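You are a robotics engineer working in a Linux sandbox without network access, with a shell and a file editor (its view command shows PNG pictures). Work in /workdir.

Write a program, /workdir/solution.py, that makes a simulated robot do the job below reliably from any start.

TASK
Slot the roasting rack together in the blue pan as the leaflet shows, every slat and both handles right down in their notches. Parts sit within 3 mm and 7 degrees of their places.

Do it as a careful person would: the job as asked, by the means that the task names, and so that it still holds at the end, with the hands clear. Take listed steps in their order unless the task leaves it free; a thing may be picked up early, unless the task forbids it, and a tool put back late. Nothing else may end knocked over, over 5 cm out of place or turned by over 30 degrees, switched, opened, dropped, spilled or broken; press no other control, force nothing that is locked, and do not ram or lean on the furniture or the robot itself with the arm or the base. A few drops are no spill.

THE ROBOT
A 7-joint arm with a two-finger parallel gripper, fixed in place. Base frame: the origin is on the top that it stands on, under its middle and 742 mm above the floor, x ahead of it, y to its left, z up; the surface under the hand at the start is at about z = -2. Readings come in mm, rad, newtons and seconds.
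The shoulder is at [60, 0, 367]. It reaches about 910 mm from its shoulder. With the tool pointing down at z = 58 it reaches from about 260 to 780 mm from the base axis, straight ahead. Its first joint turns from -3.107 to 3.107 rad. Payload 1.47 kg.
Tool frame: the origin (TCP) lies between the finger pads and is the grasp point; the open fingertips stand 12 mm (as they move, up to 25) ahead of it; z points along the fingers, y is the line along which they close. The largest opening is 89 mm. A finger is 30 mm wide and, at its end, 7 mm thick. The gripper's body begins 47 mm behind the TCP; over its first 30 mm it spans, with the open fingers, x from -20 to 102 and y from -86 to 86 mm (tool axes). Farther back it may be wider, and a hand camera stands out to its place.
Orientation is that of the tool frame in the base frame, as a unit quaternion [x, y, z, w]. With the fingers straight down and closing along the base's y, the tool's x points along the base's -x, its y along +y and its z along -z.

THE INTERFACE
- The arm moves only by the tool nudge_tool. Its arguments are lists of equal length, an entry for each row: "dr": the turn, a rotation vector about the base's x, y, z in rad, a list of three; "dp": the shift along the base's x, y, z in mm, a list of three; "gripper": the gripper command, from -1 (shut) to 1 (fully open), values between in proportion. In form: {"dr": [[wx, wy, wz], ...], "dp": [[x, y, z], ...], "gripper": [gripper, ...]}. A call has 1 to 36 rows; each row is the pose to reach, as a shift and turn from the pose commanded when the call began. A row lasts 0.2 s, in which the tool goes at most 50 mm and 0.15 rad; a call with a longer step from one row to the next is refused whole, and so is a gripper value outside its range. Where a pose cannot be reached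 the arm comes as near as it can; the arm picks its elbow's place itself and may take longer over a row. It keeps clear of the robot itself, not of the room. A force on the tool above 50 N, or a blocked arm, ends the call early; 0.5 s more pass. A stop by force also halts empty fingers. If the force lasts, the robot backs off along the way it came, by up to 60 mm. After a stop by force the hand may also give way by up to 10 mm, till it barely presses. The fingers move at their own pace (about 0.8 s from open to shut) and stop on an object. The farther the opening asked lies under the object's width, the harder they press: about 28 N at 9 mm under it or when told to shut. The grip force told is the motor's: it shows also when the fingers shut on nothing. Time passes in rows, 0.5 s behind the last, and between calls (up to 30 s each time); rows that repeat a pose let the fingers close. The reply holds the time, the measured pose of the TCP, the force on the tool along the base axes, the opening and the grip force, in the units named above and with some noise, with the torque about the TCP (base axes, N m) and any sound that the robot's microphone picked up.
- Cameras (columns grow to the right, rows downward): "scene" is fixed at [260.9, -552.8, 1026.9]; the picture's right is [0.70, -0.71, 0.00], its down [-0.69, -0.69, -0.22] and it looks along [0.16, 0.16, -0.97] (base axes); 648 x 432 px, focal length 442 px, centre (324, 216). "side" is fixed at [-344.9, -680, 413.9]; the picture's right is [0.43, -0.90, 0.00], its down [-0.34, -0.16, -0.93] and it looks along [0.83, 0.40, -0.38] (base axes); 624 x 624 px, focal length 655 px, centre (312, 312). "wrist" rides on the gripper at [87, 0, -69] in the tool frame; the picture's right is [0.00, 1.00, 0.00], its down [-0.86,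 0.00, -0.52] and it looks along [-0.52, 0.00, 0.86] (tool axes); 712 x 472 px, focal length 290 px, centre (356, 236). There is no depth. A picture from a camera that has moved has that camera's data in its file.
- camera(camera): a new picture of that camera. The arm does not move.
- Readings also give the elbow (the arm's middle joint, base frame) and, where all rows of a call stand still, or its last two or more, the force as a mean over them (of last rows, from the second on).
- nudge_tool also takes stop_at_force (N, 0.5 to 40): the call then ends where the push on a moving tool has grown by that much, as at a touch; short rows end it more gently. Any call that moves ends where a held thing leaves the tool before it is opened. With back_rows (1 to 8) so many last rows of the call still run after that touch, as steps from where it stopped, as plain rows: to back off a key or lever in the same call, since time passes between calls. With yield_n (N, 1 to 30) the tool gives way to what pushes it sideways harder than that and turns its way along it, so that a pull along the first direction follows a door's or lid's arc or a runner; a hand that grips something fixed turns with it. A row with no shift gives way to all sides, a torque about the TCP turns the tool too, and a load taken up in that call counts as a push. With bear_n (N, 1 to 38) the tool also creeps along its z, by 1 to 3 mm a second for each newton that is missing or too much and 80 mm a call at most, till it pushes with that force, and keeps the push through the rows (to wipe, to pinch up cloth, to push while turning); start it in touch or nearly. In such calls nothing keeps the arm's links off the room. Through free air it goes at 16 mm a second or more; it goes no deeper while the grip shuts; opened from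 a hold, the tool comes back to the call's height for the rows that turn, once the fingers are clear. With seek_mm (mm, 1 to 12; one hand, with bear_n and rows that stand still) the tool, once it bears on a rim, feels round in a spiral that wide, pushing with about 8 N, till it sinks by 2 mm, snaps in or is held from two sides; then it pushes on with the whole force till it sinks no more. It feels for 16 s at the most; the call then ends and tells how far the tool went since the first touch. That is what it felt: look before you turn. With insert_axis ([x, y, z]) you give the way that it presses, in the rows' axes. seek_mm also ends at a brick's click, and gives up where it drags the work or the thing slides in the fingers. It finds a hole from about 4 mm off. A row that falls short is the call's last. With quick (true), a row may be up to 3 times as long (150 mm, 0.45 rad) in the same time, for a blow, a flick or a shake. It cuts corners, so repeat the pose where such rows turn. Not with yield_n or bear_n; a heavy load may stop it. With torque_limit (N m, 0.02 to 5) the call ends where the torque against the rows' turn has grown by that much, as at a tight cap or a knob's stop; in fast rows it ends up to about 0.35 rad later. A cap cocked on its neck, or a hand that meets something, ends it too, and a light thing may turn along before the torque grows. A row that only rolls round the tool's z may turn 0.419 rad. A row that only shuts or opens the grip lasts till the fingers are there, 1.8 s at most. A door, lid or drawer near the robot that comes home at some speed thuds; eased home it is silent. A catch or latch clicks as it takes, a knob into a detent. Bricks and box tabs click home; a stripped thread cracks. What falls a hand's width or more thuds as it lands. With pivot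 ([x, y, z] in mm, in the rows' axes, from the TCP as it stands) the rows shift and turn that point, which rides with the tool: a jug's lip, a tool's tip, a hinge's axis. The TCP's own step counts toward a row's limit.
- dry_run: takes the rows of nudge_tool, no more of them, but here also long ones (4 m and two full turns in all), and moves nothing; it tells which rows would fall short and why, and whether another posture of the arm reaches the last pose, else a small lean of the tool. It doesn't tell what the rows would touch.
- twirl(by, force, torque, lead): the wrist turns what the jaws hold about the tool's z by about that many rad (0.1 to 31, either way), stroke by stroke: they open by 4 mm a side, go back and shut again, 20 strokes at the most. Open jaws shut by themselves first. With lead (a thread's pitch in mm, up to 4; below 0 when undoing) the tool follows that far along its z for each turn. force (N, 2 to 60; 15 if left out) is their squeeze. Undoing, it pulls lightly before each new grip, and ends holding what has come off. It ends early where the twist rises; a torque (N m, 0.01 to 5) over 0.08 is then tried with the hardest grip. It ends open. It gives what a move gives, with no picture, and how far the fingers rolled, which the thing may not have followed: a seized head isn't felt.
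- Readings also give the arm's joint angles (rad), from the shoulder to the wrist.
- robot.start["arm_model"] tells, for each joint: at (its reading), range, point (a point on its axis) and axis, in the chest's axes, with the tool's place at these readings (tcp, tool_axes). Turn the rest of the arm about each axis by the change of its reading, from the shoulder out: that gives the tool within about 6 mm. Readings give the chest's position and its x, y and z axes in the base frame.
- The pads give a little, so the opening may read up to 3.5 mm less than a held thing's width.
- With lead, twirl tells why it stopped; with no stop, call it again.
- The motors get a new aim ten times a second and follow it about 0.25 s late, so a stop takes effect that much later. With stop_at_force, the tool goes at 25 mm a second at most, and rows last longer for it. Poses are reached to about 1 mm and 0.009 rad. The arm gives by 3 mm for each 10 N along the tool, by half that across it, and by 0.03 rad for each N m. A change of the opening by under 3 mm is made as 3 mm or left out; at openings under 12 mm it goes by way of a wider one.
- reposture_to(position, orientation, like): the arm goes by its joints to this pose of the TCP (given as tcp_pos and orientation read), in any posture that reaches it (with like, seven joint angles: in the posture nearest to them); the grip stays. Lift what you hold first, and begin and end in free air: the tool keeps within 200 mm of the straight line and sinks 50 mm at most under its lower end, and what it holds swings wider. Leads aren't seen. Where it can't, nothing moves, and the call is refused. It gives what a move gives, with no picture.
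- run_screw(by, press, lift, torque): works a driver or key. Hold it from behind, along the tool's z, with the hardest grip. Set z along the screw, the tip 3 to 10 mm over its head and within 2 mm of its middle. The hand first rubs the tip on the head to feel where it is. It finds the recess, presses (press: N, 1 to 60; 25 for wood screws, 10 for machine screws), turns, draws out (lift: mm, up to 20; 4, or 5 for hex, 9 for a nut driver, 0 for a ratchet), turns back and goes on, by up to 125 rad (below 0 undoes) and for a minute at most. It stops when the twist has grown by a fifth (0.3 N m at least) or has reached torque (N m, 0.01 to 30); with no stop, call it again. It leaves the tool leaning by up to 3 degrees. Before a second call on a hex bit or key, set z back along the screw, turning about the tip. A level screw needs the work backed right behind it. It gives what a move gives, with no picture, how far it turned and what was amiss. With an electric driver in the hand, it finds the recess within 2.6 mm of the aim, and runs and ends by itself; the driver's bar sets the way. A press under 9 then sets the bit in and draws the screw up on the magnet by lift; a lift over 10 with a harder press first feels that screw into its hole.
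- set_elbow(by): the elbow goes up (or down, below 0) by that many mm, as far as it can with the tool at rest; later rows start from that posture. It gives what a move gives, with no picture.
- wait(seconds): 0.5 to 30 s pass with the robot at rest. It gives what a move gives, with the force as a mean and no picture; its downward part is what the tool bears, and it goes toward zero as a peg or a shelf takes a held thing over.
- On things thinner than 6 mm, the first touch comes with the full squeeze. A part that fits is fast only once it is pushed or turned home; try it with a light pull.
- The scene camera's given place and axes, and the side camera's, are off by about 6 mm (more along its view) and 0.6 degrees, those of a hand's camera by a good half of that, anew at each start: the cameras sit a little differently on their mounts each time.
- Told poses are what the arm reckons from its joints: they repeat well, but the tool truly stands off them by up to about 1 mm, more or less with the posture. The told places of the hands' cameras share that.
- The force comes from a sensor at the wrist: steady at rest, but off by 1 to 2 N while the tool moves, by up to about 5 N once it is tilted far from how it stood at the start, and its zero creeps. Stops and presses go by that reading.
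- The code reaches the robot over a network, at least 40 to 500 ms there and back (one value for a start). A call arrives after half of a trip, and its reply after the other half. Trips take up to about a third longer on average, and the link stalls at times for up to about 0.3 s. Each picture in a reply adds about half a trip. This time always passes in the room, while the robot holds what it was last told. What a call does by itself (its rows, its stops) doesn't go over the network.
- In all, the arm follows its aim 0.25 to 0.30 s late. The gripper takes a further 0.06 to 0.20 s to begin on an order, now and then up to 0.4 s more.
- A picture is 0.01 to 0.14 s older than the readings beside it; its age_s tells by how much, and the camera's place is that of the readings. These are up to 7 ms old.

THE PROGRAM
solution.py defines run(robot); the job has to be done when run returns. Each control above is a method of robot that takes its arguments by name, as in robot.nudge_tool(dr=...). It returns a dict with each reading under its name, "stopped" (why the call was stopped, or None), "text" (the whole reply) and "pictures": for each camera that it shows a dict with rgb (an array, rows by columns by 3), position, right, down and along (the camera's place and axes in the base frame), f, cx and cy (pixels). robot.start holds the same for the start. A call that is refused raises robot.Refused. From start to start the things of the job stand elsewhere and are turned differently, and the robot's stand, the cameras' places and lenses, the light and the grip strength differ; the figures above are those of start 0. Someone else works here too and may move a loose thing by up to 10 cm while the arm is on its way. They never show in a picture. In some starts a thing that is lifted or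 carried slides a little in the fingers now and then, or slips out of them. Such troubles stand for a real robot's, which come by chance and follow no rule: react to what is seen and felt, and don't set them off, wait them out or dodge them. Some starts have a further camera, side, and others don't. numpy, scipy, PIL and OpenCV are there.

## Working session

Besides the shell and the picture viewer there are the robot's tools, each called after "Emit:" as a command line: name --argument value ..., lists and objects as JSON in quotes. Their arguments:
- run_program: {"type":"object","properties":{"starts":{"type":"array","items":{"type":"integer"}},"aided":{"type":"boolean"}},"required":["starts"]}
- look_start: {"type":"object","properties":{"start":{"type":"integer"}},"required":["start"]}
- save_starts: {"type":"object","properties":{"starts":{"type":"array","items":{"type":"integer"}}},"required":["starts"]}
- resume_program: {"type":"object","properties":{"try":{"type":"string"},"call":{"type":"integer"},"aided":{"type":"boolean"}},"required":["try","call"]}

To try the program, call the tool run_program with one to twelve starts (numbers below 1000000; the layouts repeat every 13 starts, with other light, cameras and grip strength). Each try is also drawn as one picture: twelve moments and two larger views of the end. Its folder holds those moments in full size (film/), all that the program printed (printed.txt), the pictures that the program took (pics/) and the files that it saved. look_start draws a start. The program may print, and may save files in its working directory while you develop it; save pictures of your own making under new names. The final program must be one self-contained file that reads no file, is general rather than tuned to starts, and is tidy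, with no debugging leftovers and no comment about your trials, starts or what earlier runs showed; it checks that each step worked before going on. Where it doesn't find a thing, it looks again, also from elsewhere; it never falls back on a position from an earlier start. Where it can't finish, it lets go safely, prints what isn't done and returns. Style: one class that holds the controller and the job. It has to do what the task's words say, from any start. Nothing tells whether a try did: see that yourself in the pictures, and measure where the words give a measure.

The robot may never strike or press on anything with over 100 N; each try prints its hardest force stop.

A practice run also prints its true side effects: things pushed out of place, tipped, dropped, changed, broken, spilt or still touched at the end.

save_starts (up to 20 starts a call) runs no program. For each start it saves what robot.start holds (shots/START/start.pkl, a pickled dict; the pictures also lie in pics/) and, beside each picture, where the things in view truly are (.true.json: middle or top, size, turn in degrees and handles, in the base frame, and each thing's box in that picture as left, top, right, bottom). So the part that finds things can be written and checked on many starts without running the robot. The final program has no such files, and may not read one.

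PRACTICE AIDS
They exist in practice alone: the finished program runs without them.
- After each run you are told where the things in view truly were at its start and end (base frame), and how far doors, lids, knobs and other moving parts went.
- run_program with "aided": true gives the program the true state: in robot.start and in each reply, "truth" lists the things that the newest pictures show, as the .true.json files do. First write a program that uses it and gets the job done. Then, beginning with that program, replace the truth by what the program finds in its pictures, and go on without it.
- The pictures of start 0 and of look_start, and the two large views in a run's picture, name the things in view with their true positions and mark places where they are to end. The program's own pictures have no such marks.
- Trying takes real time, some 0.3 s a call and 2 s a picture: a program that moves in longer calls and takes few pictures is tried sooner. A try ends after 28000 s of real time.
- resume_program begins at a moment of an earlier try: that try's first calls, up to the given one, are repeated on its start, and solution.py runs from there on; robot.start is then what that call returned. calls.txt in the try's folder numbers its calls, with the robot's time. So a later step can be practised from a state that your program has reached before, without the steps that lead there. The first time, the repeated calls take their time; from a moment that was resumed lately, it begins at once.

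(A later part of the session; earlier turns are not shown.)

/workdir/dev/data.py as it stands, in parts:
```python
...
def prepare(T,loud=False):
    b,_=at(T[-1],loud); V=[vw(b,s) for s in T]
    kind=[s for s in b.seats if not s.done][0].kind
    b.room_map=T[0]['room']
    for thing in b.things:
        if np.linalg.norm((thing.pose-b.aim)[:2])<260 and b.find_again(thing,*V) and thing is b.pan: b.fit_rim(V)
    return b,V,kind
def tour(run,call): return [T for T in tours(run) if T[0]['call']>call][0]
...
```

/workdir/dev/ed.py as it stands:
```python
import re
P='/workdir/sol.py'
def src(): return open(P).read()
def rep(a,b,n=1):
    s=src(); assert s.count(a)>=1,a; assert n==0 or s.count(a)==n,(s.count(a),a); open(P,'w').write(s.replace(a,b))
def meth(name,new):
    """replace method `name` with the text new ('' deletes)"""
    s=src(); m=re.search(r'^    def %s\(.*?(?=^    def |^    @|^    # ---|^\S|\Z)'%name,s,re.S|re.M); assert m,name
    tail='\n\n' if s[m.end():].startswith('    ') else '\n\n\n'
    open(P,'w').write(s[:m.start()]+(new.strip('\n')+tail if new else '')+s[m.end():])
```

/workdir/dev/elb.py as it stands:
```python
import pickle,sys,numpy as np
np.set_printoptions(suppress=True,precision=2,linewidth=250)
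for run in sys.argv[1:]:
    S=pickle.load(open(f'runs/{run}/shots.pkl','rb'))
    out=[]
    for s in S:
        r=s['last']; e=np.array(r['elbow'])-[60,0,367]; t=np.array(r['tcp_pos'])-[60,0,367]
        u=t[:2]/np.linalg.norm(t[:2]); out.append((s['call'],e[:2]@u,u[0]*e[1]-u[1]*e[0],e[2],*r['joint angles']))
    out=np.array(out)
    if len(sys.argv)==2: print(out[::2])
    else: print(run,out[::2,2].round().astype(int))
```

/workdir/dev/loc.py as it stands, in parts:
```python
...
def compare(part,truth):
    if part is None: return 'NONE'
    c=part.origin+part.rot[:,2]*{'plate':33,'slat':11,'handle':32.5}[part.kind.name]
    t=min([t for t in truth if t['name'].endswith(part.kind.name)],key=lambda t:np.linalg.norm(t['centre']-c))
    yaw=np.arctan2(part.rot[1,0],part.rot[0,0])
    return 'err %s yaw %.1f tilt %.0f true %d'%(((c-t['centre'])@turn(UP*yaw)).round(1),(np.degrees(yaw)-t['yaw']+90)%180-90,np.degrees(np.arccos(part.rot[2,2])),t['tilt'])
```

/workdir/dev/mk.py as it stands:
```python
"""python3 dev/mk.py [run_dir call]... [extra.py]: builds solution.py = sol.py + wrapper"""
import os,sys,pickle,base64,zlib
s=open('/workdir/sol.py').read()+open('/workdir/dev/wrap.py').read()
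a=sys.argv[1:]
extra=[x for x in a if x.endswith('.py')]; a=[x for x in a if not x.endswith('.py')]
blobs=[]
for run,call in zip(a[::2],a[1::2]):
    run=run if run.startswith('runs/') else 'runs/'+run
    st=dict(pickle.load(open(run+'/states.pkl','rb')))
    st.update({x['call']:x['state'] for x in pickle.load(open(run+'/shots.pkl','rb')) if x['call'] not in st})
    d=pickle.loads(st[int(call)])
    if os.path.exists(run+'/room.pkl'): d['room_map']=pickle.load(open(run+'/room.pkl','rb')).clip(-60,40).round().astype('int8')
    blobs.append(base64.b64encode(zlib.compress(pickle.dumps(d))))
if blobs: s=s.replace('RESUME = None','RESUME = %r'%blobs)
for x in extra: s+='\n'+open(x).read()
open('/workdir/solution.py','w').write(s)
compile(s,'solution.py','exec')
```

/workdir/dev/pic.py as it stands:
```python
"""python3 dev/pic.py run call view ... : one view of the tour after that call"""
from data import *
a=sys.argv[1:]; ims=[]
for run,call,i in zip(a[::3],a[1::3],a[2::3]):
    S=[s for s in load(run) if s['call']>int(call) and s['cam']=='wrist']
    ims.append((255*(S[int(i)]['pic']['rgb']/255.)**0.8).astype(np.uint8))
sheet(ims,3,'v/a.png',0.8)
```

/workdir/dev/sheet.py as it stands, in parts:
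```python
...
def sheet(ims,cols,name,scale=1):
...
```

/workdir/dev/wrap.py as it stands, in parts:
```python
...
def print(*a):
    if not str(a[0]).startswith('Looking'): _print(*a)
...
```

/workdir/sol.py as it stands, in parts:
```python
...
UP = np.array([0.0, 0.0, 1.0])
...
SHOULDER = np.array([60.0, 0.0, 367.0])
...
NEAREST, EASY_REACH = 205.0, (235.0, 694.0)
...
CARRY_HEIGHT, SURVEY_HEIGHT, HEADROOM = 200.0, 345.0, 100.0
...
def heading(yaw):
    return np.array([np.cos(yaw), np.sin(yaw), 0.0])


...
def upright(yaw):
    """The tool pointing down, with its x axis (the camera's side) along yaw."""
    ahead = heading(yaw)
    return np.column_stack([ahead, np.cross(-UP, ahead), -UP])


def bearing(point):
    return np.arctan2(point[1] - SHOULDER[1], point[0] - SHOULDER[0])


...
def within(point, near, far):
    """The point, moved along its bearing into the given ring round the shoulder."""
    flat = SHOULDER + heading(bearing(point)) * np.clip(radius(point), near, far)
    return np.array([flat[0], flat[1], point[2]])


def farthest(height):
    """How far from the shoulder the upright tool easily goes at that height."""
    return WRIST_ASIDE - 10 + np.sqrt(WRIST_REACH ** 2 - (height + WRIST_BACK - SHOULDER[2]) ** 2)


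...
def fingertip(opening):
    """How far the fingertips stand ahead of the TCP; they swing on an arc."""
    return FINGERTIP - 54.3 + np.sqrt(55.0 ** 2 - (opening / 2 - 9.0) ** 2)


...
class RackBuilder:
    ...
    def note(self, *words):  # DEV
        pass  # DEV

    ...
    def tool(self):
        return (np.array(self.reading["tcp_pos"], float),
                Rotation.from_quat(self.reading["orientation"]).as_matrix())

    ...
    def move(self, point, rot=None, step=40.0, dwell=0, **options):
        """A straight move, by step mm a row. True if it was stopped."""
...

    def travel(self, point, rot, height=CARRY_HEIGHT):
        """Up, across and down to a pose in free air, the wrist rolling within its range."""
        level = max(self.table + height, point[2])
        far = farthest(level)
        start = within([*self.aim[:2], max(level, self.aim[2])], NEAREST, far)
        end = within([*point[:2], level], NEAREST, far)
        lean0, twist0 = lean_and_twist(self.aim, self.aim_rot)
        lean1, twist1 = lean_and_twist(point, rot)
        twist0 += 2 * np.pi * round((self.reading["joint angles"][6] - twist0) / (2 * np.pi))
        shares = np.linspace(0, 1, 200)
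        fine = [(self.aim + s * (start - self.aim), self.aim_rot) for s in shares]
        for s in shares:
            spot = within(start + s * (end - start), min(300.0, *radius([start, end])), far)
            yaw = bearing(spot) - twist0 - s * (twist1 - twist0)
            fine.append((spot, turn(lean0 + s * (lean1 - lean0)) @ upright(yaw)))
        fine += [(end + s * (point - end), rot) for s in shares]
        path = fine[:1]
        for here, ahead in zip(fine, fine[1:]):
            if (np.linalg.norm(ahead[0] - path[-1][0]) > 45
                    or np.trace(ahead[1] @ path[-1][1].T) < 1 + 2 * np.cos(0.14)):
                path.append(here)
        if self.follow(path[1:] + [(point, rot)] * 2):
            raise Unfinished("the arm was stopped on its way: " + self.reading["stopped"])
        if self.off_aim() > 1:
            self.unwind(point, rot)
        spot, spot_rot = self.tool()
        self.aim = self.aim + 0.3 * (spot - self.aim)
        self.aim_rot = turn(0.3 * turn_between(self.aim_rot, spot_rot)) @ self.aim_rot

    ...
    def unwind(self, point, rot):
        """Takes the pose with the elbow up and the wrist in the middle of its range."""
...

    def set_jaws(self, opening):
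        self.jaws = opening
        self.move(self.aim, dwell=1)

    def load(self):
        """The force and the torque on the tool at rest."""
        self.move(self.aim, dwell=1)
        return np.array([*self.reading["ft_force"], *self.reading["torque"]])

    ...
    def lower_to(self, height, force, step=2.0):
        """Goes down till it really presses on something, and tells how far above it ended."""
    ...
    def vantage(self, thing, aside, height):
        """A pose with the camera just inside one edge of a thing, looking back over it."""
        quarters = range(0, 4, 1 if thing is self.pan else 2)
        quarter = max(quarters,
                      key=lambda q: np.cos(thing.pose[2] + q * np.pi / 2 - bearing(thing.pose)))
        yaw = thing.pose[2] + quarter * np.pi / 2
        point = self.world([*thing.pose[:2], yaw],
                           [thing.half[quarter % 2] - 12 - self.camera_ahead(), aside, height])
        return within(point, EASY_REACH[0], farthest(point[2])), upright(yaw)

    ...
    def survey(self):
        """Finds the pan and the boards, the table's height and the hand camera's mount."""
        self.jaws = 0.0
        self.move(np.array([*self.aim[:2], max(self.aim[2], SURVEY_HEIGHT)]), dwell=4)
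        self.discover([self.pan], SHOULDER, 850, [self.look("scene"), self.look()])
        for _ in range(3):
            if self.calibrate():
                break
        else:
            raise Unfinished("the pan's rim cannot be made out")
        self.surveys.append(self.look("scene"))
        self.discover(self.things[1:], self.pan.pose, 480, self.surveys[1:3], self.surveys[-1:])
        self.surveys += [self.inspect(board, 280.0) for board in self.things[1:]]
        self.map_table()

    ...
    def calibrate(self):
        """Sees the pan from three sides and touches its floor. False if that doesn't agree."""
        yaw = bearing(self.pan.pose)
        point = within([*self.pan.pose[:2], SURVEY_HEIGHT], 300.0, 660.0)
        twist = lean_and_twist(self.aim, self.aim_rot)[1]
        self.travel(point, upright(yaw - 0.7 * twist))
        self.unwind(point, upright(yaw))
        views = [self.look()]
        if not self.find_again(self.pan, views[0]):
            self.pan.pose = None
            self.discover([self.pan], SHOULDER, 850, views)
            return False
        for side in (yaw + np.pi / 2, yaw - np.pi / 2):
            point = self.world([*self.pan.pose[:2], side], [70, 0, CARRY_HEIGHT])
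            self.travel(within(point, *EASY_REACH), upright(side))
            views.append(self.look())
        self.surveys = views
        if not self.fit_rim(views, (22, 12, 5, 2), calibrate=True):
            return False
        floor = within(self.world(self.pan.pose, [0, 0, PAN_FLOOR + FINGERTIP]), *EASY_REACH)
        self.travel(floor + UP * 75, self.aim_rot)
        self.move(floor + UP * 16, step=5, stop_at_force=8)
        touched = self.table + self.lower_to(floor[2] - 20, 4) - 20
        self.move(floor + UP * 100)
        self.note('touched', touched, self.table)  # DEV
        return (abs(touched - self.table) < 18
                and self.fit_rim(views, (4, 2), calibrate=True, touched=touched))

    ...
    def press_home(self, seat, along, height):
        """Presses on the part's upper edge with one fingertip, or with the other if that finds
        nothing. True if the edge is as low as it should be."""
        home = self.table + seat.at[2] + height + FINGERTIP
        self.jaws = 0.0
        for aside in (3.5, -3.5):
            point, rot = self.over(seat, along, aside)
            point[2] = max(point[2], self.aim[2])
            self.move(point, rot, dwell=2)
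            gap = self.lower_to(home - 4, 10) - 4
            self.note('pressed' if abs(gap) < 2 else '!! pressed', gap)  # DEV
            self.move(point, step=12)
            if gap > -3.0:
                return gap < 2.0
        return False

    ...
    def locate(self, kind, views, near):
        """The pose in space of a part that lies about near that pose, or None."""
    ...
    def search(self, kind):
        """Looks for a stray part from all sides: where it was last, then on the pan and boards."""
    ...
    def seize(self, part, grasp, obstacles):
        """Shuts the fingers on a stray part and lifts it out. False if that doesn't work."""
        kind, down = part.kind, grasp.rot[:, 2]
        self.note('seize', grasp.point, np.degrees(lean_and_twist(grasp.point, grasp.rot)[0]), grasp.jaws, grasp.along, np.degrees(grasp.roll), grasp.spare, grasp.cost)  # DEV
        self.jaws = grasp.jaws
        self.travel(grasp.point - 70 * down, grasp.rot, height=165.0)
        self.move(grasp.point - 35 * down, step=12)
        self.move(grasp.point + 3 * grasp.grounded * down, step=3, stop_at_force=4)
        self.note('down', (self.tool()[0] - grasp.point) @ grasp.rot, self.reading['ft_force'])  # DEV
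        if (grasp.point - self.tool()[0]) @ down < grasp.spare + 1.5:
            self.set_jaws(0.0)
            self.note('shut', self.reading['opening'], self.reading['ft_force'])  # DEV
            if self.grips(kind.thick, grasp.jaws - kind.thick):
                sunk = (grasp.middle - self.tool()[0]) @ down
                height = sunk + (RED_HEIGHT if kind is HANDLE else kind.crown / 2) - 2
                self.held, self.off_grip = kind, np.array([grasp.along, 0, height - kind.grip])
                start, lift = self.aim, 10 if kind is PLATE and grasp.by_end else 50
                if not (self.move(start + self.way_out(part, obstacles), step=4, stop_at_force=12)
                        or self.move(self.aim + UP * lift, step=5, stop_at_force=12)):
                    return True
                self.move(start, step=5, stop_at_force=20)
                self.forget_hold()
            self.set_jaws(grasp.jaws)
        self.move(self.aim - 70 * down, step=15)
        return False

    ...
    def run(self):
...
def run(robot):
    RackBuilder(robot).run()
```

```bash
cd /workdir && grep -B7 -A22 "pressed 2.08" runs/026_start40/log.txt | grep -v -E "LOOK| rim | find |located" | cut -c1-140; grep -B8 -A3 "pressed -2.92" runs/026_start40/log.txt | cut -c1-120;  grep -B8 -A4 "pressed -3.02" runs/026_start41/log.txt | cut -c1-120; cat dev/ht.py; for r in $(ls runs | grep ^026 | grep -v t42); do python3 dev/ht.py $r | tail -2; done
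```

```text
 274  442.4 grip 13.60 [-1.80 0.80 2.50] [0.35 -0.27 -0.10]
 275  442.4 TRUE in hand [0.09 -1.14 24.70 1.00] 13.60
 283  457.3 first gap 0.28
 285  459.2 strain [1.21 -0.14 -0.80] [0.02 -0.06 -0.07]
 290  471.7 pressed 0.78
 294  483.6 !! pressed 2.08
 295  485.2 --- SEARCH handle
 303  499.3 outlined 1.11
 303  499.3 TRUE part err [-1.75 0.18 1.34] yaw -1.02 tilt 3.71 5 z 84.54
 303  499.3 seize [185.47 -270.15 108.16] [-0.34 -0.01 0.00] 30.00 0.00 -3.69 20.00 -0.90
 306  519.6 down [0.15 -0.02 0.36] [-0.10 -0.20 -0.10]
 307  521.1 shut 13.60 [0.10 -0.50 0.10]
 308  521.1 TRUE in hand [1.75 -2.61 25.50 4.00] 13.60
 317  536.5 first gap 3.16
 319  544.8 !! wiggle 3.00 3.16 1.76
 321  546.7 strain [-1.19 -2.36 -2.50] [0.01 0.13 -0.13]
 323  548.6 strain [-1.07 1.25 -11.00] [-0.16 0.01 -0.08]
 325  550.5 strain [-1.33 0.43 -10.10] [-0.06 0.04 -0.03]
 330  563.5 !! pressed -2.92
 308  521.1 TRUE in hand [1.75 -2.61 25.50 4.00] 13.60
 311  526.7 LOOK 39 line_up wrist
 311  526.7 rim [284.18 -266.99 1.62 -1.39] [32 39] 71 0.10
 317  536.5 first gap 3.16
 319  544.8 !! wiggle 3.00 3.16 1.76
 321  546.7 strain [-1.19 -2.36 -2.50] [0.01 0.13 -0.13]
 323  548.6 strain [-1.07 1.25 -11.00] [-0.16 0.01 -0.08]
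 325  550.5 strain [-1.33 0.43 -10.10] [-0.06 0.04 -0.03]
 330  563.5 !! pressed -2.92
 333  574.2 pressed -0.12
 334  576.0 TRUE seat [-0.31 2.30 0.98] 7 pan [0.82 0.99]
 334  576.0 === PART 10 handle
 279  499.2 TRUE in hand [0.47 -0.37 25.30 0.00] 13.60
 282  505.7 LOOK 33 line_up wrist
 282  505.7 rim [311.71 -397.73 2.93 -6.44] [33 38] 72 0.08
 285  508.7 TRUE SHIFT [-0.30 1.25 25.20 0.00] 13.60
 287  515.9 first gap 0.58
 289  518.1 strain [0.32 1.47 -2.60] [-0.05 -0.13 0.23]
 291  520.3 strain [-0.37 0.18 -4.20] [-0.02 0.00 0.07]
 295  532.7 pressed -0.62
 298  543.7 !! pressed -3.02
 301  554.1 pressed 0.38
 302  556.1 TRUE seat [-0.48 4.42 0.48] 6 pan [1.29 -2.27]
 302  556.1 === PART 10 handle
 304  559.5 LOOK 34 sight_part wrist
"""handle tilts over time"""
import pickle,numpy as np,sys
np.set_printoptions(suppress=True,precision=1,linewidth=200)
for run in sys.argv[1:]:
    T=pickle.load(open(f'/workdir/runs/{run}/truths.pkl','rb')); old=None; print(run)
    for t in T:
        h=[(o['tilt']) for o in t[-1] if 'handle' in o['name'] and 65<o['centre'][2]<95]
        if h and h!=old: print(' ',t[0],np.array(t[1]),t[3],np.array(t[4]),h); old=h
  415 [ 378.  -348.9  115.8] 16.8 [-0.4 -0.4 -0.5] [0, 1]
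  416 [ 378.  -348.9  115.8] 24.9 [-0.5 -0.5 -0.5] [0, 0]
  331 [ 408.7 -317.1  145.3] 0.0 [-0.6 -0.8 -1.2] [6, 0]
  376 [ 438.9 -495.   111. ] 16.8 [-0.9 -0.6 -1.2] [0, 0]
  346 [ 570.8 -397.4   41.8] 2.8 [-12.7   3.    3.7] [7, 0]
  370 [ 410.  -461.8  115.9] 16.8 [-0.6  0.  -0.7] [0, 0]
  353 [ 392.9 -340.8  117.8] 16.7 [0.2 0.2 0.2] [0, 7]
  362 [ 578.  -291.1  117.6] 16.7 [0.2 0.4 0.2] [0, 0]
  473 [341.  318.1 115.2] 16.8 [-0.3  0.4 -0.6] [0, 7]
  482 [533.3 318.1 115.6] 16.8 [ 0.1  0.6 -0.5] [0, 0]
  283 [317.4 -41.4 101.3] 24.4 [-0.2  0.2  0.3] [4]
  315 [ 598.2 -103.1   38.6] 3.2 [-5.9  2.5  1.4] [0]
  315 [ 363.5 -374.5  150.3] 0.0 [-0.2  0.2  0.3] [0, 7]
  362 [ 305.4 -393.9  115.3] 16.8 [0.1 0.6 0.5] [0, 0]
  321 [493.1  88.4 149. ] 0.0 [-0.3 -0.4  0.4] [0, 7]
  367 [537.5 107.6 115.6] 16.6 [0.  0.3 0.6] [0, 0]
  392 [528.6 -25.3 117.4] 16.8 [-0.1  0.   0.6] [0, 7]
  401 [664.1 111.3 117.6] 16.8 [-0.2  0.3  0.5] [0, 0]
  303 [ 446.7 -467.6   87.6] 0.0 [-1.2  0.9  6.4] [0, 6]
  304 [ 445.9 -466.7  144.3] 0.0 [-0.1 -0.3  0. ] [0, 0]
  362 [ 522.2 -252.    59. ] 2.9 [-12.9  -3.1   5.3] [7, 0]
  385 [ 431.6 -285.9  115. ] 16.8 [0.2 0.1 0.3] [0, 0]
```

```bash
cd /workdir && cat > dev/t.py <<'E'
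import glob,re,numpy as np,collections
D=collections.defaultdict(list)
for f in sorted(glob.glob('runs/02[0-9]_*/log.txt')):
    k=None
    for l in open(f):
        m=re.search('=== PART \d+ (\w+)',l)
        if m: k=m[1]
        m=re.search('pressed (\S+)',l)
        if m: D[k].append(float(m[1]))
for k,v in D.items():
    v=np.sort(v); print(k,len(v),v[:14],np.percentile(v,[25,50,75]),v[-14:])
E
python3 dev/t.py; cat dev/tr.py; python3 dev/tr.py 026_start40 283 296 handle
```

```text
plate 55 [-4.1 -4.1 -1.  -1.  -0.9 -0.9 -0.8 -0.8 -0.8 -0.7 -0.7 -0.6 -0.5 -0.5] [-0.5 -0.3 -0.1] [-0.1 -0.1  0.   0.   0.   0.   0.   0.1  0.1  0.1  0.1  0.2  0.6 13.8]
slat 140 [-2.26 -1.86 -1.16 -1.09 -1.03 -1.   -0.93 -0.93 -0.9  -0.9  -0.89 -0.86
 -0.83 -0.83] [-0.63 -0.46 -0.23] [0.01 0.01 0.1  0.11 0.11 0.14 0.14 0.17 0.21 0.24 0.31 0.31 0.41 0.61]
handle 69 [-5.12 -4.32 -3.42 -3.22 -3.02 -2.92 -2.62 -1.22 -1.22 -0.92 -0.72 -0.72
 -0.72 -0.62] [-0.42 -0.12  0.18] [ 0.38  0.38  0.38  0.38  0.38  0.38  0.38  0.48  0.48  0.58  0.78  0.78
  2.08 36.88]
"""python3 dev/tr.py run from to kind: true pose of nearest part in tool frame per call"""
from off import *
T=pickle.load(open(glob.glob(f'runs/{sys.argv[1]}*')[0]+'/truths.pkl','rb'))
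for c,tcp,q,op,f,tq,tr in T:
    if not int(sys.argv[2])<=c<=int(sys.argv[3]): continue
    rot=Rotation.from_quat(q).as_matrix(); tcp=np.array(tcp)
    ps=[t for t in tr if t['name'].endswith(sys.argv[4])]
    if not ps: continue
    t=min(ps,key=lambda t:np.linalg.norm((t['centre']-tcp)@rot*[.3,1,1]))
    pan=[p for p in tr if 'pan' in p['name']]
    rp=((np.array(t['centre'])-pan[0]['centre'])@rot).round(1)[:2] if pan else ''
    print(c,tcp.round(1),op,((t['centre']-tcp)@rot).round(1),t['tilt'],t['foot_top_z'],rp,(f@rot).round(1),(tq@rot).round(3))
283 [ 188.7 -272.7  105.8] 13.6 [-0.9 -0.3 24.8] 0 [49.0, 114.0] [ 1.8 96.1] [-0.3 -0.3 -1.3] [ 0.056 -0.118 -0.099]
284 [ 188.7 -271.7  106. ] 13.6 [-0.8 -0.3 25. ] 0 [49.0, 114.0] [ 0.7 96.1] [ 1.1 -0.4  0.6] [ 0.021  0.191 -0.05 ]
285 [ 188.8 -271.7  106. ] 13.6 [-0.9 -0.2 25. ] 0 [49.0, 114.0] [ 0.8 96. ] [ 1.5 -0.2  0.8] [ 0.016 -0.109 -0.08 ]
286 [ 189.1 -271.9  104.7] 24.4 [ 0.2  0.2 23.7] 0 [49.0, 114.0] [ 1. 96.] [-0.   0.1  0.5] [ 0.03   0.001 -0.01 ]
287 [ 188.8 -271.3  151. ] 24.4 [ 0.8  0.1 70. ] 0 [49.0, 114.0] [ 1.3 95.9] [ 0.2 -0.5  0.6] [-0.049 -0.032 -0.01 ]
288 [ 188.1 -195.7  150.6] 0.0 [76.3  3.  69.6] 0 [49.0, 114.0] [ 1.4 96. ] [ 0.1 -0.2  0.4] [-0.019 -0.011 -0.01 ]
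289 [ 189.3 -196.    94.3] 0.0 [75.9  3.  13.5] 1 [49.0, 114.0] [ 1.6 95.2] [-0.4  0.4 -3. ] [-0.019 -0.011 -0.   ]
290 [ 189.3 -196.9   94.3] 0.0 [76.   4.  13.4] 1 [49.0, 114.0] [ 2.5 96.1] [-0.4 -0.  -3.5] [-0.017 -0.061  0.   ]
291 [ 188.6 -195.6  150.1] 0.0 [76.2  3.4 69.2] 0 [49.0, 114.0] [ 1.5 96.1] [-0.4  0.1  0.6] [ 0.047  0.062 -0.01 ]
292 [ 195.9 -348.2  150. ] 0.0 [-76.2   3.2  69.2] 0 [49.0, 114.0] [ 1.2 96.2] [0.4 0.1 0.6] [ 0.023 -0.069 -0.01 ]
293 [ 196.  -348.2   95.8] 0.0 [-76.4   3.3  14.8] 1 [49.0, 114.0] [ 1.4 96.2] [-0.   0.1 -0.3] [ 0.057  0.073 -0.02 ]
294 [ 196.1 -347.3   95.6] 0.0 [-75.7   5.5  14.6] 5 [48.0, 114.0] [ 1.3 98.2] [-0.8 -0.  -2.6] [ 0.039  0.032 -0.02 ]
295 [ 195.9 -347.   149.8] 0.0 [-75.1   5.3  69. ] 5 [48.0, 114.0] [ 1.1 98.2] [-0.1  0.1  0.3] [ 0.03   0.001 -0.01 ]
296 [ 188.1 -271.6  162. ] 88.7 [ 1.5 -0.5 81. ] 5 [48.0, 114.0] [ 94.8 -24.1] [-0.1 -0.3  0.4] [-0.053 -0.01  -0.01 ]/workdir/dev/t.py:6: SyntaxWarning: invalid escape sequence '\d'
  m=re.search('=== PART \d+ (\w+)',l)
/workdir/dev/t.py:8: SyntaxWarning: invalid escape sequence '\S'
  m=re.search('pressed (\S+)',l)
```

```bash
cd /workdir
cat > dev/x.py <<'E'
def ENTRY(d):
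    def show(tag):
        r=d.reading; e=np.array(r['elbow'])-SHOULDER
        print(tag, r['clock'], r['tcp_pos'], np.round(np.cross(heading(bearing(d.tool()[0])),e)[2]), np.round(r['joint angles'],2), r.get('stopped'))
    show('start')
    for by in (300,300):
        try:
            d.reading=d.robot.set_elbow(by=by); show('elbow'); print(d.reading['text'][:200])
        except d.robot.Refused as e: print('refused',e)
    d.move(np.array([*d.aim[:2],max(d.aim[2],300)])); show('up')
    d.unwind(d.aim,d.aim_rot); show('unwound')
    try:
        d.reading=d.robot.set_elbow(by=50); show('elbow'); print(d.reading['text'][:200])
    except d.robot.Refused as e: print('refused',e)
E
python3 dev/mk.py dev/x.py
```

```text
(no output)
```

Emit:
run_program --starts '[40,48]' --aided true

```text
start 40: the program ran to its end; ended at 6 s after 5 calls; force stops 0; side effects: none; picture: runs/027_start40/film.png
truly, at the start (base frame, mm): blue roasting pan middle [279.0, -357.0, 17.0], turned 95.0 degrees; notched plate middle [345.0, -6.0, 44.0], turned 171.0 degrees; notched plate middle [353.0, 43.0, 44.0], turned 171.0 degrees; red lifting handle middle [329.0, -105.0, 43.0], turned 171.0 degrees; steel slat middle [283.0, -745.0, 22.0], turned 178.0 degrees; steel slat middle [284.0, -714.0, 22.0], turned 178.0 degrees; steel slat middle [285.0, -683.0, 22.0], turned 178.0 degrees; steel slat middle [287.0, -652.0, 22.0], turned 178.0 degrees; steel slat middle [288.0, -621.0, 22.0], turned 178.0 degrees; steel slat middle [289.0, -590.0, 22.0], turned 178.0 degrees; steel slat middle [291.0, -560.0, 22.0], turned 178.0 degrees; red lifting handle middle [337.0, -55.0, 43.0], turned 171.0 degrees; plate board middle [341.0, -31.0, 11.0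], turned 81.0 degrees
truly, at the end (base frame, mm): blue roasting pan middle [279.0, -357.0, 17.0], turned 95.0 degrees; notched plate middle [345.0, -6.0, 44.0], turned 171.0 degrees; notched plate middle [353.0, 43.0, 44.0], turned 171.0 degrees; red lifting handle middle [329.0, -105.0, 43.0], turned 171.0 degrees; steel slat middle [283.0, -745.0, 22.0], turned 178.0 degrees; steel slat middle [284.0, -714.0, 22.0], turned 178.0 degrees; steel slat middle [285.0, -683.0, 22.0], turned 178.0 degrees; steel slat middle [287.0, -652.0, 22.0], turned 178.0 degrees; steel slat middle [288.0, -621.0, 22.0], turned 178.0 degrees; steel slat middle [289.0, -590.0, 22.0], turned 178.0 degrees; steel slat middle [291.0, -560.0, 22.0], turned 178.0 degrees; red lifting handle middle [337.0, -55.0, 43.0], turned 171.0 degrees; plate board middle [341.0, -31.0, 11.0], turned 81.0 degrees
start 0.0 [444.6, -129.9, 318.2] 218.0 [-1.86 -0.9   1.2   2.22  0.83  1.42  2.14] None
elbow 1.6 [444.7, -129.0, 317.5] 56.0 [-1.13 -0.28  0.75  2.28  0.22  1.08  2.64] None
clock: 1.6
tcp_pos: [444.7, -129.0, 317.5]
orientation: [0.001, 1.0, 0.002, -0.001]
ft_force: [0.4, 0.2, -0.3]
torque: [-0.03, 0.05, 0.0]
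opening: 88.7
finger_force: 0.0
joint angles: [-1.131, -0.276,
elbow 3.0 [444.8, -129.5, 318.0] 16.0 [-0.61 -0.21  0.27  2.28  0.06  1.06  2.77] None
clock: 3.0
tcp_pos: [444.8, -129.5, 318.0]
orientation: [0.001, 1.0, 0.001, -0.001]
ft_force: [0.3, 0.0, -0.2]
torque: [0.0, 0.05, 0.0]
opening: 88.7
finger_force: 0.1
joint angles: [-0.609, -0.206, 0
up 3.9 [444.8, -129.4, 318.2] 17.0 [-0.61 -0.21  0.27  2.28  0.06  1.06  2.76] None
unwound 5.0 [444.8, -129.4, 318.2] 17.0 [-0.61 -0.21  0.27  2.28  0.06  1.06  2.76] None
elbow 5.9 [444.8, -129.4, 318.2] 17.0 [-0.61 -0.21  0.27  2.28  0.06  1.06  2.76] None
clock: 5.9
tcp_pos: [444.8, -129.4, 318.2]
orientation: [0.001, 1.0, 0.002, 0.0]
ft_force: [0.4, -0.2, -0.2]
torque: [0.03, 0.05, 0.0]
opening: 88.7
finger_force: 0.0
joint angles: [-0.611, -0.206, 0.
calls 5 clock 5.9 cpu 0 |

start 48: the program ran to its end; ended at 6 s after 5 calls; force stops 0; side effects: none; picture: runs/027_start48/film.png
truly, at the start (base frame, mm): blue roasting pan middle [478.0, 35.0, 15.0], turned 136.0 degrees; notched plate middle [247.0, 292.0, 42.0], turned -144.0 degrees; notched plate middle [218.0, 332.0, 42.0], turned -144.0 degrees; red lifting handle middle [306.0, 211.0, 41.0], turned -144.0 degrees; steel slat middle [806.0, -193.0, 20.0], turned -124.0 degrees; steel slat middle [780.0, -175.0, 20.0], turned -124.0 degrees; steel slat middle [755.0, -158.0, 20.0], turned -124.0 degrees; steel slat middle [729.0, -141.0, 20.0], turned -124.0 degrees; steel slat middle [703.0, -123.0, 20.0], turned -124.0 degrees; steel slat middle [678.0, -106.0, 20.0], turned -124.0 degrees; steel slat middle [652.0, -88.0, 20.0], turned -124.0 degrees; red lifting handle middle [276.0, 251.0, 41.0], turned -144.0 degrees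; rack leaflet middle [297.0, -197.0, 129.0], turned 136.0 degrees; plate board middle [262.0, 272.0, 9.0], turned 126.0 degrees; slat board middle [729.0, -141.0, 7.0], turned 146.0 degrees
truly, at the end (base frame, mm): blue roasting pan middle [478.0, 35.0, 15.0], turned 136.0 degrees; notched plate middle [247.0, 292.0, 42.0], turned -144.0 degrees; notched plate middle [218.0, 332.0, 42.0], turned -144.0 degrees; red lifting handle middle [306.0, 211.0, 41.0], turned -144.0 degrees; steel slat middle [806.0, -193.0, 20.0], turned -124.0 degrees; steel slat middle [780.0, -175.0, 20.0], turned -124.0 degrees; steel slat middle [755.0, -158.0, 20.0], turned -124.0 degrees; steel slat middle [729.0, -141.0, 20.0], turned -124.0 degrees; steel slat middle [703.0, -123.0, 20.0], turned -124.0 degrees; steel slat middle [678.0, -106.0, 20.0], turned -124.0 degrees; steel slat middle [652.0, -88.0, 20.0], turned -124.0 degrees; red lifting handle middle [276.0, 251.0, 41.0], turned -144.0 degrees; rack leaflet middle [297.0, -197.0, 129.0], turned 136.0 degrees; plate board middle [262.0, 272.0, 9.0], turned 126.0 degrees; slat board middle [729.0, -141.0, 7.0], turned 146.0 degrees
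start 0.0 [461.1, 42.6, 282.6] -157.0 [ 1.48 -0.6  -1.24  2.32 -0.63  1.13 -2.54] None
elbow 1.8 [460.8, 42.9, 282.5] -19.0 [ 0.5  -0.18 -0.38  2.36 -0.08  0.96 -2.97] None
clock: 1.8
tcp_pos: [460.8, 42.9, 282.5]
orientation: [0.0, 1.0, 0.0, 0.0]
ft_force: [-0.1, 0.0, 0.1]
torque: [-0.01, -0.01, 0.0]
opening: 89.0
finger_force: 0.0
joint angles: [0.501, -0.18, -0.382, 2
elbow 2.8 [461.0, 42.7, 282.9] -21.0 [ 0.5  -0.18 -0.38  2.35 -0.08  0.96 -2.97] None
clock: 2.8
tcp_pos: [461.0, 42.7, 282.9]
orientation: [0.0, 1.0, 0.0, 0.0]
ft_force: [-0.1, 0.1, -0.2]
torque: [-0.03, -0.01, 0.01]
opening: 89.0
finger_force: 0.1
joint angles: [0.503, -0.182, -0.384
up 3.7 [460.8, 42.6, 300.1] -23.0 [ 0.5  -0.2  -0.38  2.33 -0.09  1.01 -2.96] None
unwound 4.7 [460.9, 42.7, 299.9] -23.0 [ 0.5  -0.2  -0.38  2.32 -0.09  1.01 -2.96] None
elbow 5.7 [460.9, 42.7, 299.9] -23.0 [ 0.5  -0.2  -0.38  2.32 -0.09  1.01 -2.96] None
clock: 5.7
tcp_pos: [460.9, 42.7, 299.9]
orientation: [0.0, 1.0, 0.0, 0.0]
ft_force: [-0.2, 0.0, -0.1]
torque: [-0.02, -0.02, -0.01]
opening: 89.0
finger_force: 0.0
joint angles: [0.503, -0.204, -0.37
calls 5 clock 5.7 cpu 0 |
```

```bash
cd /workdir && cat > dev/x.py <<'E'
def ENTRY(d):
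    def show(tag):
        r=d.reading; e=np.array(r['elbow'])-SHOULDER
        print(tag, r['clock'], r['tcp_pos'], np.round(np.cross(heading(bearing(d.tool()[0])),e)[2]), np.round(r['joint angles'],2), r.get('stopped'))
    d.survey()
    show('start')
    d.move(np.array([*d.aim[:2],max(d.aim[2],250)]),dwell=2); show('up')
    d.reading=d.robot.set_elbow(by=300); show('elbow')
    d.unwind(d.aim,d.aim_rot); show('unwound same')
    d.unwind(d.aim+UP*40,d.aim_rot); show('unwound higher')
    def mean():
        P=[]; c=d.aim
        for w in ([20,0,0],[-20,0,0],[0,20,0],[0,-20,0],[0,0,20],[0,0,-20]):
            d.move(c+w); d.move(c,dwell=2); P.append(d.tool()[0]-c)
        print('mean',np.mean(P,0),np.std(P,0))
    mean()
    for k in range(2):
        for by in (-30,300)*4:
            d.reading=d.robot.set_elbow(by=by)
        show('elbows'); mean()
E
python3 dev/mk.py 026_start46 266 dev/x.py
```

```text
(no output)
```

Emit:
resume_program --try "026_start46" --call 266

```text
start 46: the program ran to its end; ended at 505 s after 57 calls; force stops 0; side effects: none; picture: runs/028_start46/film.png
truly, at the start (base frame, mm): blue roasting pan middle [488.0, -10.0, 13.0], turned 140.0 degrees; notched plate middle [267.0, 271.0, 40.0], turned -113.0 degrees; notched plate middle [221.0, 290.0, 40.0], turned -113.0 degrees; red lifting handle middle [359.0, 231.0, 39.0], turned -113.0 degrees; steel slat middle [797.0, -228.0, 18.0], turned -132.0 degrees; steel slat middle [774.0, -207.0, 18.0], turned -132.0 degrees; steel slat middle [751.0, -187.0, 18.0], turned -132.0 degrees; steel slat middle [728.0, -166.0, 18.0], turned -132.0 degrees; steel slat middle [705.0, -145.0, 18.0], turned -132.0 degrees; steel slat middle [682.0, -125.0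, 18.0], turned -132.0 degrees; steel slat middle [659.0, -104.0, 18.0], turned -132.0 degrees; red lifting handle middle [313.0, 251.0, 39.0], turned -113.0 degrees; plate board middle [290.0, 261.0, 7.0], turned 157.0 degrees
truly, at the end (base frame, mm): blue roasting pan middle [379.0, 32.0, 13.0], turned 140.0 degrees; notched plate middle [307.0, 94.0, 32.0], turned -130.0 degrees; notched plate middle [452.0, -29.0, 32.0], turned -130.0 degrees; red lifting handle middle [300.0, 290.0, 39.0], turned -113.0 degrees; steel slat middle [425.0, 88.0, 50.0], turned 140.0 degrees; steel slat middle [333.0, -23.0, 50.0], turned 140.0 degrees; steel slat middle [410.0, 69.0, 45.0], turned 140.0 degrees; steel slat middle [349.0, -4.0, 45.0], turned 140.0 degrees; steel slat middle [395.0, 51.0, 39.0], turned 140.0 degrees; steel slat middle [364.0, 14.0, 39.0], turned 140.0 degrees; steel slat middle [379.0, 32.0, 34.0], turned 140.0 degrees; red lifting handle middle [254.0, 310.0, 39.0], turned -114.0 degrees; rack leaflet middle [328.0, -236.0, 128.0], turned 139.0 degrees; slat board middle [674.0, -65.0, 5.0], turned 138.0 degrees; plate board middle [231.0, 320.0, 7.0], turned 156.0 degrees
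start 434.3 [426.8, 90.0, 98.6] -89.0 [ 2.42 -0.36 -2.28  2.54 -0.68  0.44  1.44] None
up 436.5 [427.3, 90.8, 248.7] 89.0 [ 2.35  0.36 -2.14  2.48  0.39  0.91  0.64] None
elbow 437.6 [427.6, 90.4, 249.2] 67.0 [ 2.5   0.3  -2.28  2.48  0.3   0.88  0.71] None
unwound same 441.1 [426.9, 90.8, 249.9] 1.0 [ 0.22 -0.2   0.02  2.49  0.01  0.85  0.93] None
unwound higher 442.1 [427.0, 90.9, 290.1] 1.0 [ 0.22 -0.26  0.02  2.42  0.01  0.98  0.93] None
mean [-0.15 -0.1  -0.03] [0.38 0.24 0.21]
elbows 467.8 [426.6, 90.6, 289.9] 18.0 [ 0.01 -0.27  0.22  2.42  0.08  0.98  0.88] None
mean [-0.42 -0.3  -0.2 ] [0.23 0.2  0.12]
elbows 492.9 [426.7, 90.7, 290.2] 22.0 [-0.04 -0.27  0.27  2.42  0.09  0.98  0.87] None
mean [-0.17 -0.2  -0.22] [0.23 0.34 0.22]
calls 57 clock 505.2 cpu 0 |
```

```bash
cd /workdir && cat > dev/p.py <<'E'
from ed import *
rep('''    def travel(self, point, rot, height=CARRY_HEIGHT):
        """Up, across and down to a pose in free air, the wrist rolling within its range."""
''','''    def travel(self, point, rot, height=CARRY_HEIGHT):
        """Goes to a pose in free air. An upper arm that has wound round is unwound on the way."""
        if not self.held and abs(self.reading["joint angles"][2]) > np.pi / 2:
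            high = within([*self.aim[:2], self.table + SURVEY_HEIGHT], 420.0, 480.0)
            self.cross_to(high, upright(bearing(high)), height)
            self.unwind(high, upright(bearing(high)))
        self.cross_to(point, rot, height)
        self.raise_elbow()

    def cross_to(self, point, rot, height):
        """Up to that height, across and down, the wrist rolling within its range."""
''')
rep('''    def set_jaws(self, opening):
''','''    def raise_elbow(self):
        """Keeps the elbow on top, for it wanders sideways, toward any wall beside the robot."""
        for _ in range(2):
            if abs(np.cross(heading(bearing(self.aim)), self.reading["elbow"] - SHOULDER)[2]) > 40:
                self.note('elbow', self.reading['joint angles'])  # DEV
                with suppress(self.robot.Refused):
                    self.reading = self.robot.set_elbow(by=300)

    def set_jaws(self, opening):
''')
rep('''    def load(self):
''','''    def shut_at_floor(self):
        """Shuts the fingers bit by bit, the hand drawing back as their tips swing forward."""
        while 30 < self.jaws > self.reading["opening"] - 2:
            before, self.jaws = self.jaws, self.jaws - 7
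            back = fingertip(self.jaws) - fingertip(before)
            self.move(self.aim - back * self.aim_rot[:, 2], dwell=1)
        self.set_jaws(0.0)

    def load(self):
''')
rep('''< grasp.spare + 1.5:
            self.set_jaws(0.0)''','''< grasp.spare + 1.5:
            self.shut_at_floor()''')
rep('''        self.jaws = 0.0
        self.move(np.array([*self.aim[:2], max(self.aim[2], SURVEY_HEIGHT)]), dwell=4)
''','''        self.jaws = 0.0
        self.raise_elbow()
        self.move(np.array([*self.aim[:2], max(self.aim[2], SURVEY_HEIGHT)]), dwell=4)
''')
rep('''        return within(point, EASY_REACH[0], farthest(point[2])), upright(yaw)''','''        return within(point, nearest(point[2]), farthest(point[2])), upright(yaw)''')
rep('''def farthest(height):''','''def nearest(height):
    """How near the upright tool may come at that height without the elbow jutting out behind."""
    return np.interp(height, (165, 280, 345), (EASY_REACH[0], 300, 315))


def farthest(height):''')
rep('''SURVEY_HEIGHT], 300.0, 660.0)''','''SURVEY_HEIGHT], nearest(SURVEY_HEIGHT), 660.0)''')
rep("self.lower_to(floor[2] - 20, 4) - 20","self.lower_to(floor[2] - 20, 4, step=1.0) - 20")
rep("                return gap < 2.0\n","                return gap < 2.7\n")
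E
cd dev && python3 p.py; cd ..; cat dev/loc.py | head -60; cat dev/off.py
```

```text
"""helpers to draw a located part"""
from off import *
def draw(b,v,s,part,crop=True):
    im=(255*(s['pic']['rgb']/255.)**0.8).astype(np.uint8)
    im=cv2.resize(im,None,fx=2,fy=2,interpolation=cv2.INTER_CUBIC)
    if part:
        xs=np.arange(-part.kind.half,part.kind.half+.1,0.5); lo,up=profile(part.kind,xs)
        for y in (-1.5,1.5):
            P=np.vstack([np.c_[xs,0*xs+y,lo],np.c_[xs,0*xs+y,up][::-1]])@part.rot.T+part.origin
            px=(b.project(v,P)+.5)*2-.5
            cv2.polylines(im,[(px*16).astype(np.int32)],True,(0,255,0),1,cv2.LINE_AA,4)
    return im
def compare(part,truth):
    if part is None: return 'NONE'
    c=part.origin+part.rot[:,2]*{'plate':33,'slat':11,'handle':32.5}[part.kind.name]
    t=min([t for t in truth if t['name'].endswith(part.kind.name)],key=lambda t:np.linalg.norm(t['centre']-c))
    yaw=np.arctan2(part.rot[1,0],part.rot[0,0])
    return 'err %s yaw %.1f tilt %.0f true %d'%(((c-t['centre'])@turn(UP*yaw)).round(1),(np.degrees(yaw)-t['yaw']+90)%180-90,np.degrees(np.arccos(part.rot[2,2])),t['tilt'])
import sys,time,glob,json; sys.path.insert(0,'/workdir')
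from geo import pickle,np,cv2,sheet
import sol
from sol import *
np.set_printoptions(suppress=True,precision=3,linewidth=170)
START0=pickle.load(open('/workdir/shots/0/start.pkl','rb'))
class Fake:
    def __init__(s,start): s.start=start
def builder(reading,loud=True):
    b=RackBuilder(Fake(reading if 'pictures' in reading else START0)); b.reading=reading
    if loud: b.note=lambda *a:print('   ',*[round(float(x),2) if isinstance(x,(float,np.floating)) else x for x in a])
    return b
def vw(b,s):
    b.reading=s['last']; return b.view_of(s['pic'],s['cam'])
def load(run):
    S=pickle.load(open(glob.glob(f'/workdir/runs/{run}*')[0]+'/shots.pkl','rb'))
    for s in S:
        if s['pic']['rgb'].ndim<3: s['pic']['rgb']=cv2.imdecode(s['pic']['rgb'],1)
    return S
def at(s,loud=True):
    """builder in the state in which the shot was taken, and the view"""
    b=builder(s['last'],loud); b.__dict__.update(pickle.loads(s['state']))
    kinds={k.name:k for k in (PLATE,SLAT,HANDLE)}
    for o in b.seats+b.slat_board.slots+b.plate_board.slots+[b]:
        for key,val in (vars(o).items() if o else ()):
            if getattr(val,'name',None) in kinds: setattr(o,key,kinds[val.name])
    b.pan.slots=[]
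    if b.loose: b.last_seen=b.loose[-1]
    elif getattr(b,'last_seen',None) is not None: b.loose=[b.last_seen]
    return b,vw(b,s)
```

```bash
cd /workdir && W=120 dev/lg 026_start45 | grep -E "STOP|slipped|SEARCH|part err|seize|PART|flipped|room" ; grep -c "TRUE SHIFT" runs/026*/log.txt; cat > dev/t.py <<'E'
from data import *
parts={}
for run,call in (('022_start28',117),('022_start28',159),('022_start25',93),('022_start25',200),('022_start27',69),('022_start24',69),('022_start24',99)):
    T=tour(run,call); b,V,k=prepare(T)
    part=b.locate(k,V,b.last_seen); print(run,call,compare(part,T[-1]['truth']))
    b.robot=None
    parts[run,call]=(b,part)
pickle.dump(parts,open('dev/plates.pkl','wb'))
E
python3 dev/t.py; rm -f v/*; python3 dev/pic.py 022_start28 117 1 022_start25 93 1 022_start27 69 1 022_start24 69 1 022_start24 99 1 022_start28 117 3
```

```text
13 STOP stopped in row 11: the force on the tool passed its limit at 50 N (the readings are from after the stop); the 
61 === PART 0 plate
81 !! slipped plate
81 --- SEARCH plate
89 TRUE part err [0.26 0.14 0.52] yaw -0.63 tilt 0.16 0 z 44.9
89 seize [512.2 480.1 54.1] [0.01 0.04 0] 12.5 0 -0.15 17.9 1.91
112 === PART 1 plate
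132 !! slipped plate
132 --- SEARCH plate
140 TRUE part err [0.46 0.74 0.45] yaw -0.60 tilt 0.06 0 z 44.8
140 seize [518.5 529.6 54] [0 0 0] 12.5 0 -0.06 17.9 1.99
162 === PART 2 slat
184 === PART 3 slat
210 === PART 4 slat
232 === PART 5 slat
256 === PART 6 slat
264 STOP stopped in row 5: the held thing left the tool; the commanded pose is now the measured one
264 !! slipped slat
264 --- SEARCH slat
274 TRUE part err [0 -0.41 1.60] yaw -0.36 tilt 85.6 90 z 22
274 seize [413 -135.4 37.2] [0.04 -0.23 0] 29.9 0 85.6 7 11.8
302 flipped 3.20 [-0.70 -2.50 0.10]
319 === PART 7 slat
345 === PART 8 slat
369 === PART 9 handle
399 === PART 10 handle
runs/026_start40/log.txt:9
runs/026_start41/log.txt:8
runs/026_start43/log.txt:5
runs/026_start44/log.txt:4
runs/026_start45/log.txt:2
runs/026_start46/log.txt:0
runs/026_start47/log.txt:8
runs/026_start48/log.txt:0
runs/026_start49/log.txt:0
runs/026_start50/log.txt:1
runs/026_start51/log.txt:0
022_start28 117 err [0.3 0.4 1.1] yaw -0.6 tilt 105 true 106
022_start28 159 err [0.5 0.4 1.2] yaw -0.6 tilt 105 true 106
022_start25 93 err [1.7 0.9 1.3] yaw -0.1 tilt 105 true 105
022_start25 200 err [2.  0.7 1.2] yaw -0.7 tilt 99 true 100
022_start27 69 err [-0.5 -0.4  1.7] yaw -0.3 tilt 80 true 80
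022_start24 69 err [-1.2 -0.1 -0. ] yaw 0.2 tilt 71 true 71
022_start24 99 err [-1.  -0.5 -0.6] yaw -0.4 tilt 71 true 71
```

View /workdir/v/a.png

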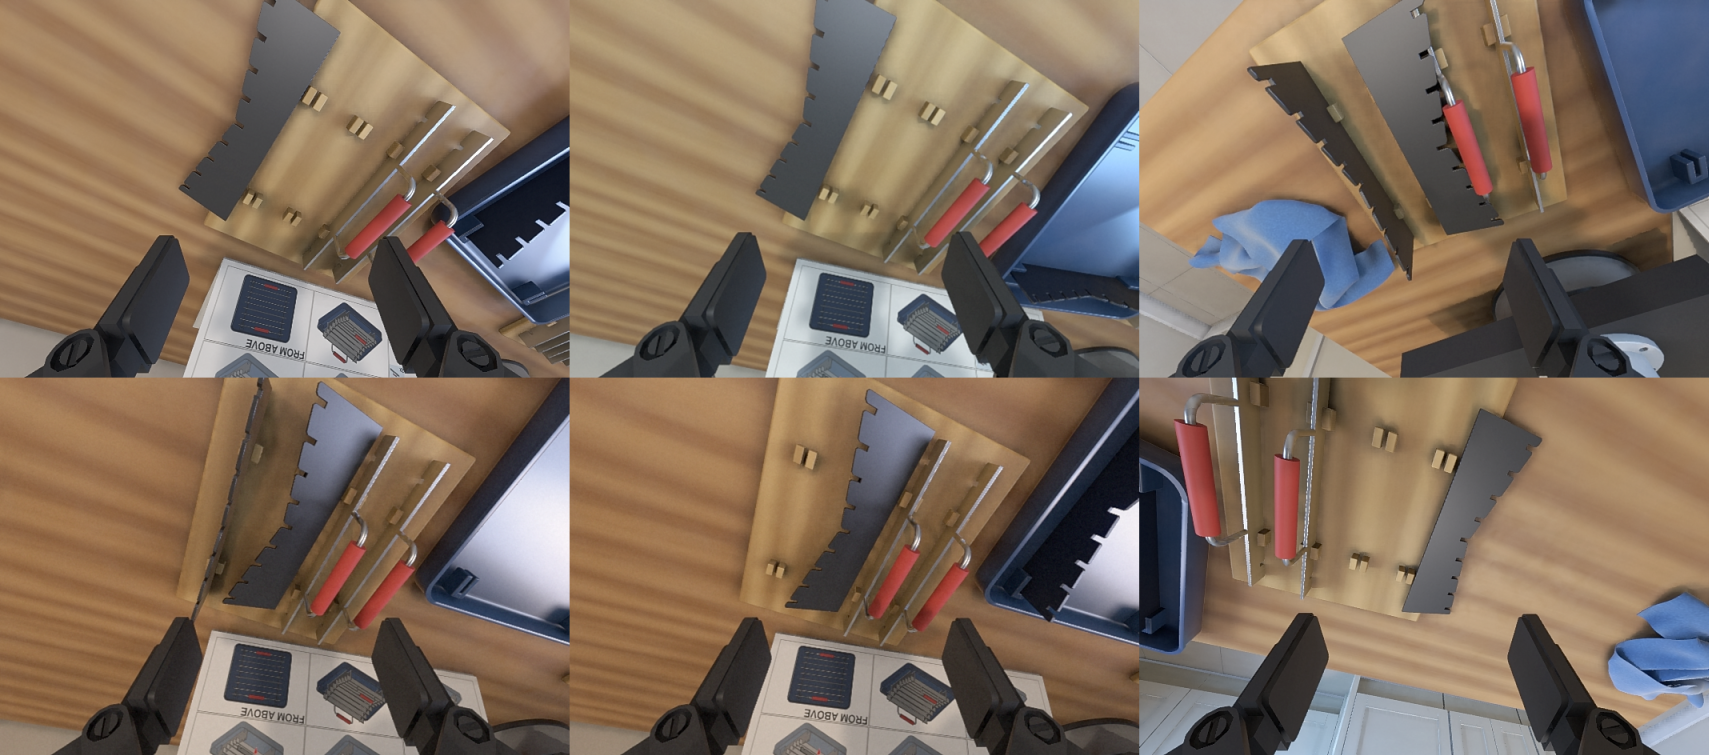

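```bash
cd /workdir && W=120 dev/lg 026_start45 61 82; grep -h " trace " runs/02[26]*/log.txt | awk '{print $7-($8>$9?$8:$9)}' | sort -n | head -40 | tr '\n' ' '; cat > dev/t.py <<'E'
from off import *
S=[s for s in load('026_start45') if s['tag']=='sight_part']
ims=[(255*(s['pic']['rgb']/255.)**0.8).astype(np.uint8) for s in (S[0],S[5])]
sheet(ims,2,'v/a.png',1.0)
E
rm -f v/*; python3 dev/t.py
```

```text
61 === PART 0 plate
63 trace 2.25 0.90 -0.11 1 0 0.78
67 trace 1.25 0.40 -0.11 1 0 0.77
71 trace 1.75 0.60 -0.11 1 0 0.75
75 trace 1.25 0.70 -0.69 1 0 0.75
79 trace 1.25 0.80 -0.69 0.99 0 0.74
81 !! slipped plate
81 --- SEARCH plate
0.22 0.23 0.25 0.25 0.25 0.26 0.28 0.29 0.3 0.3 0.33 0.35 0.36 0.43 0.44 0.47 0.49 0.5 0.5 0.52 0.53 0.54 0.54 0.54 0.55 0.55 0.55 0.55 0.56 0.57 0.58 0.58 0.59 0.59 0.62 0.62 0.63 0.63 0.64 0.64 
```

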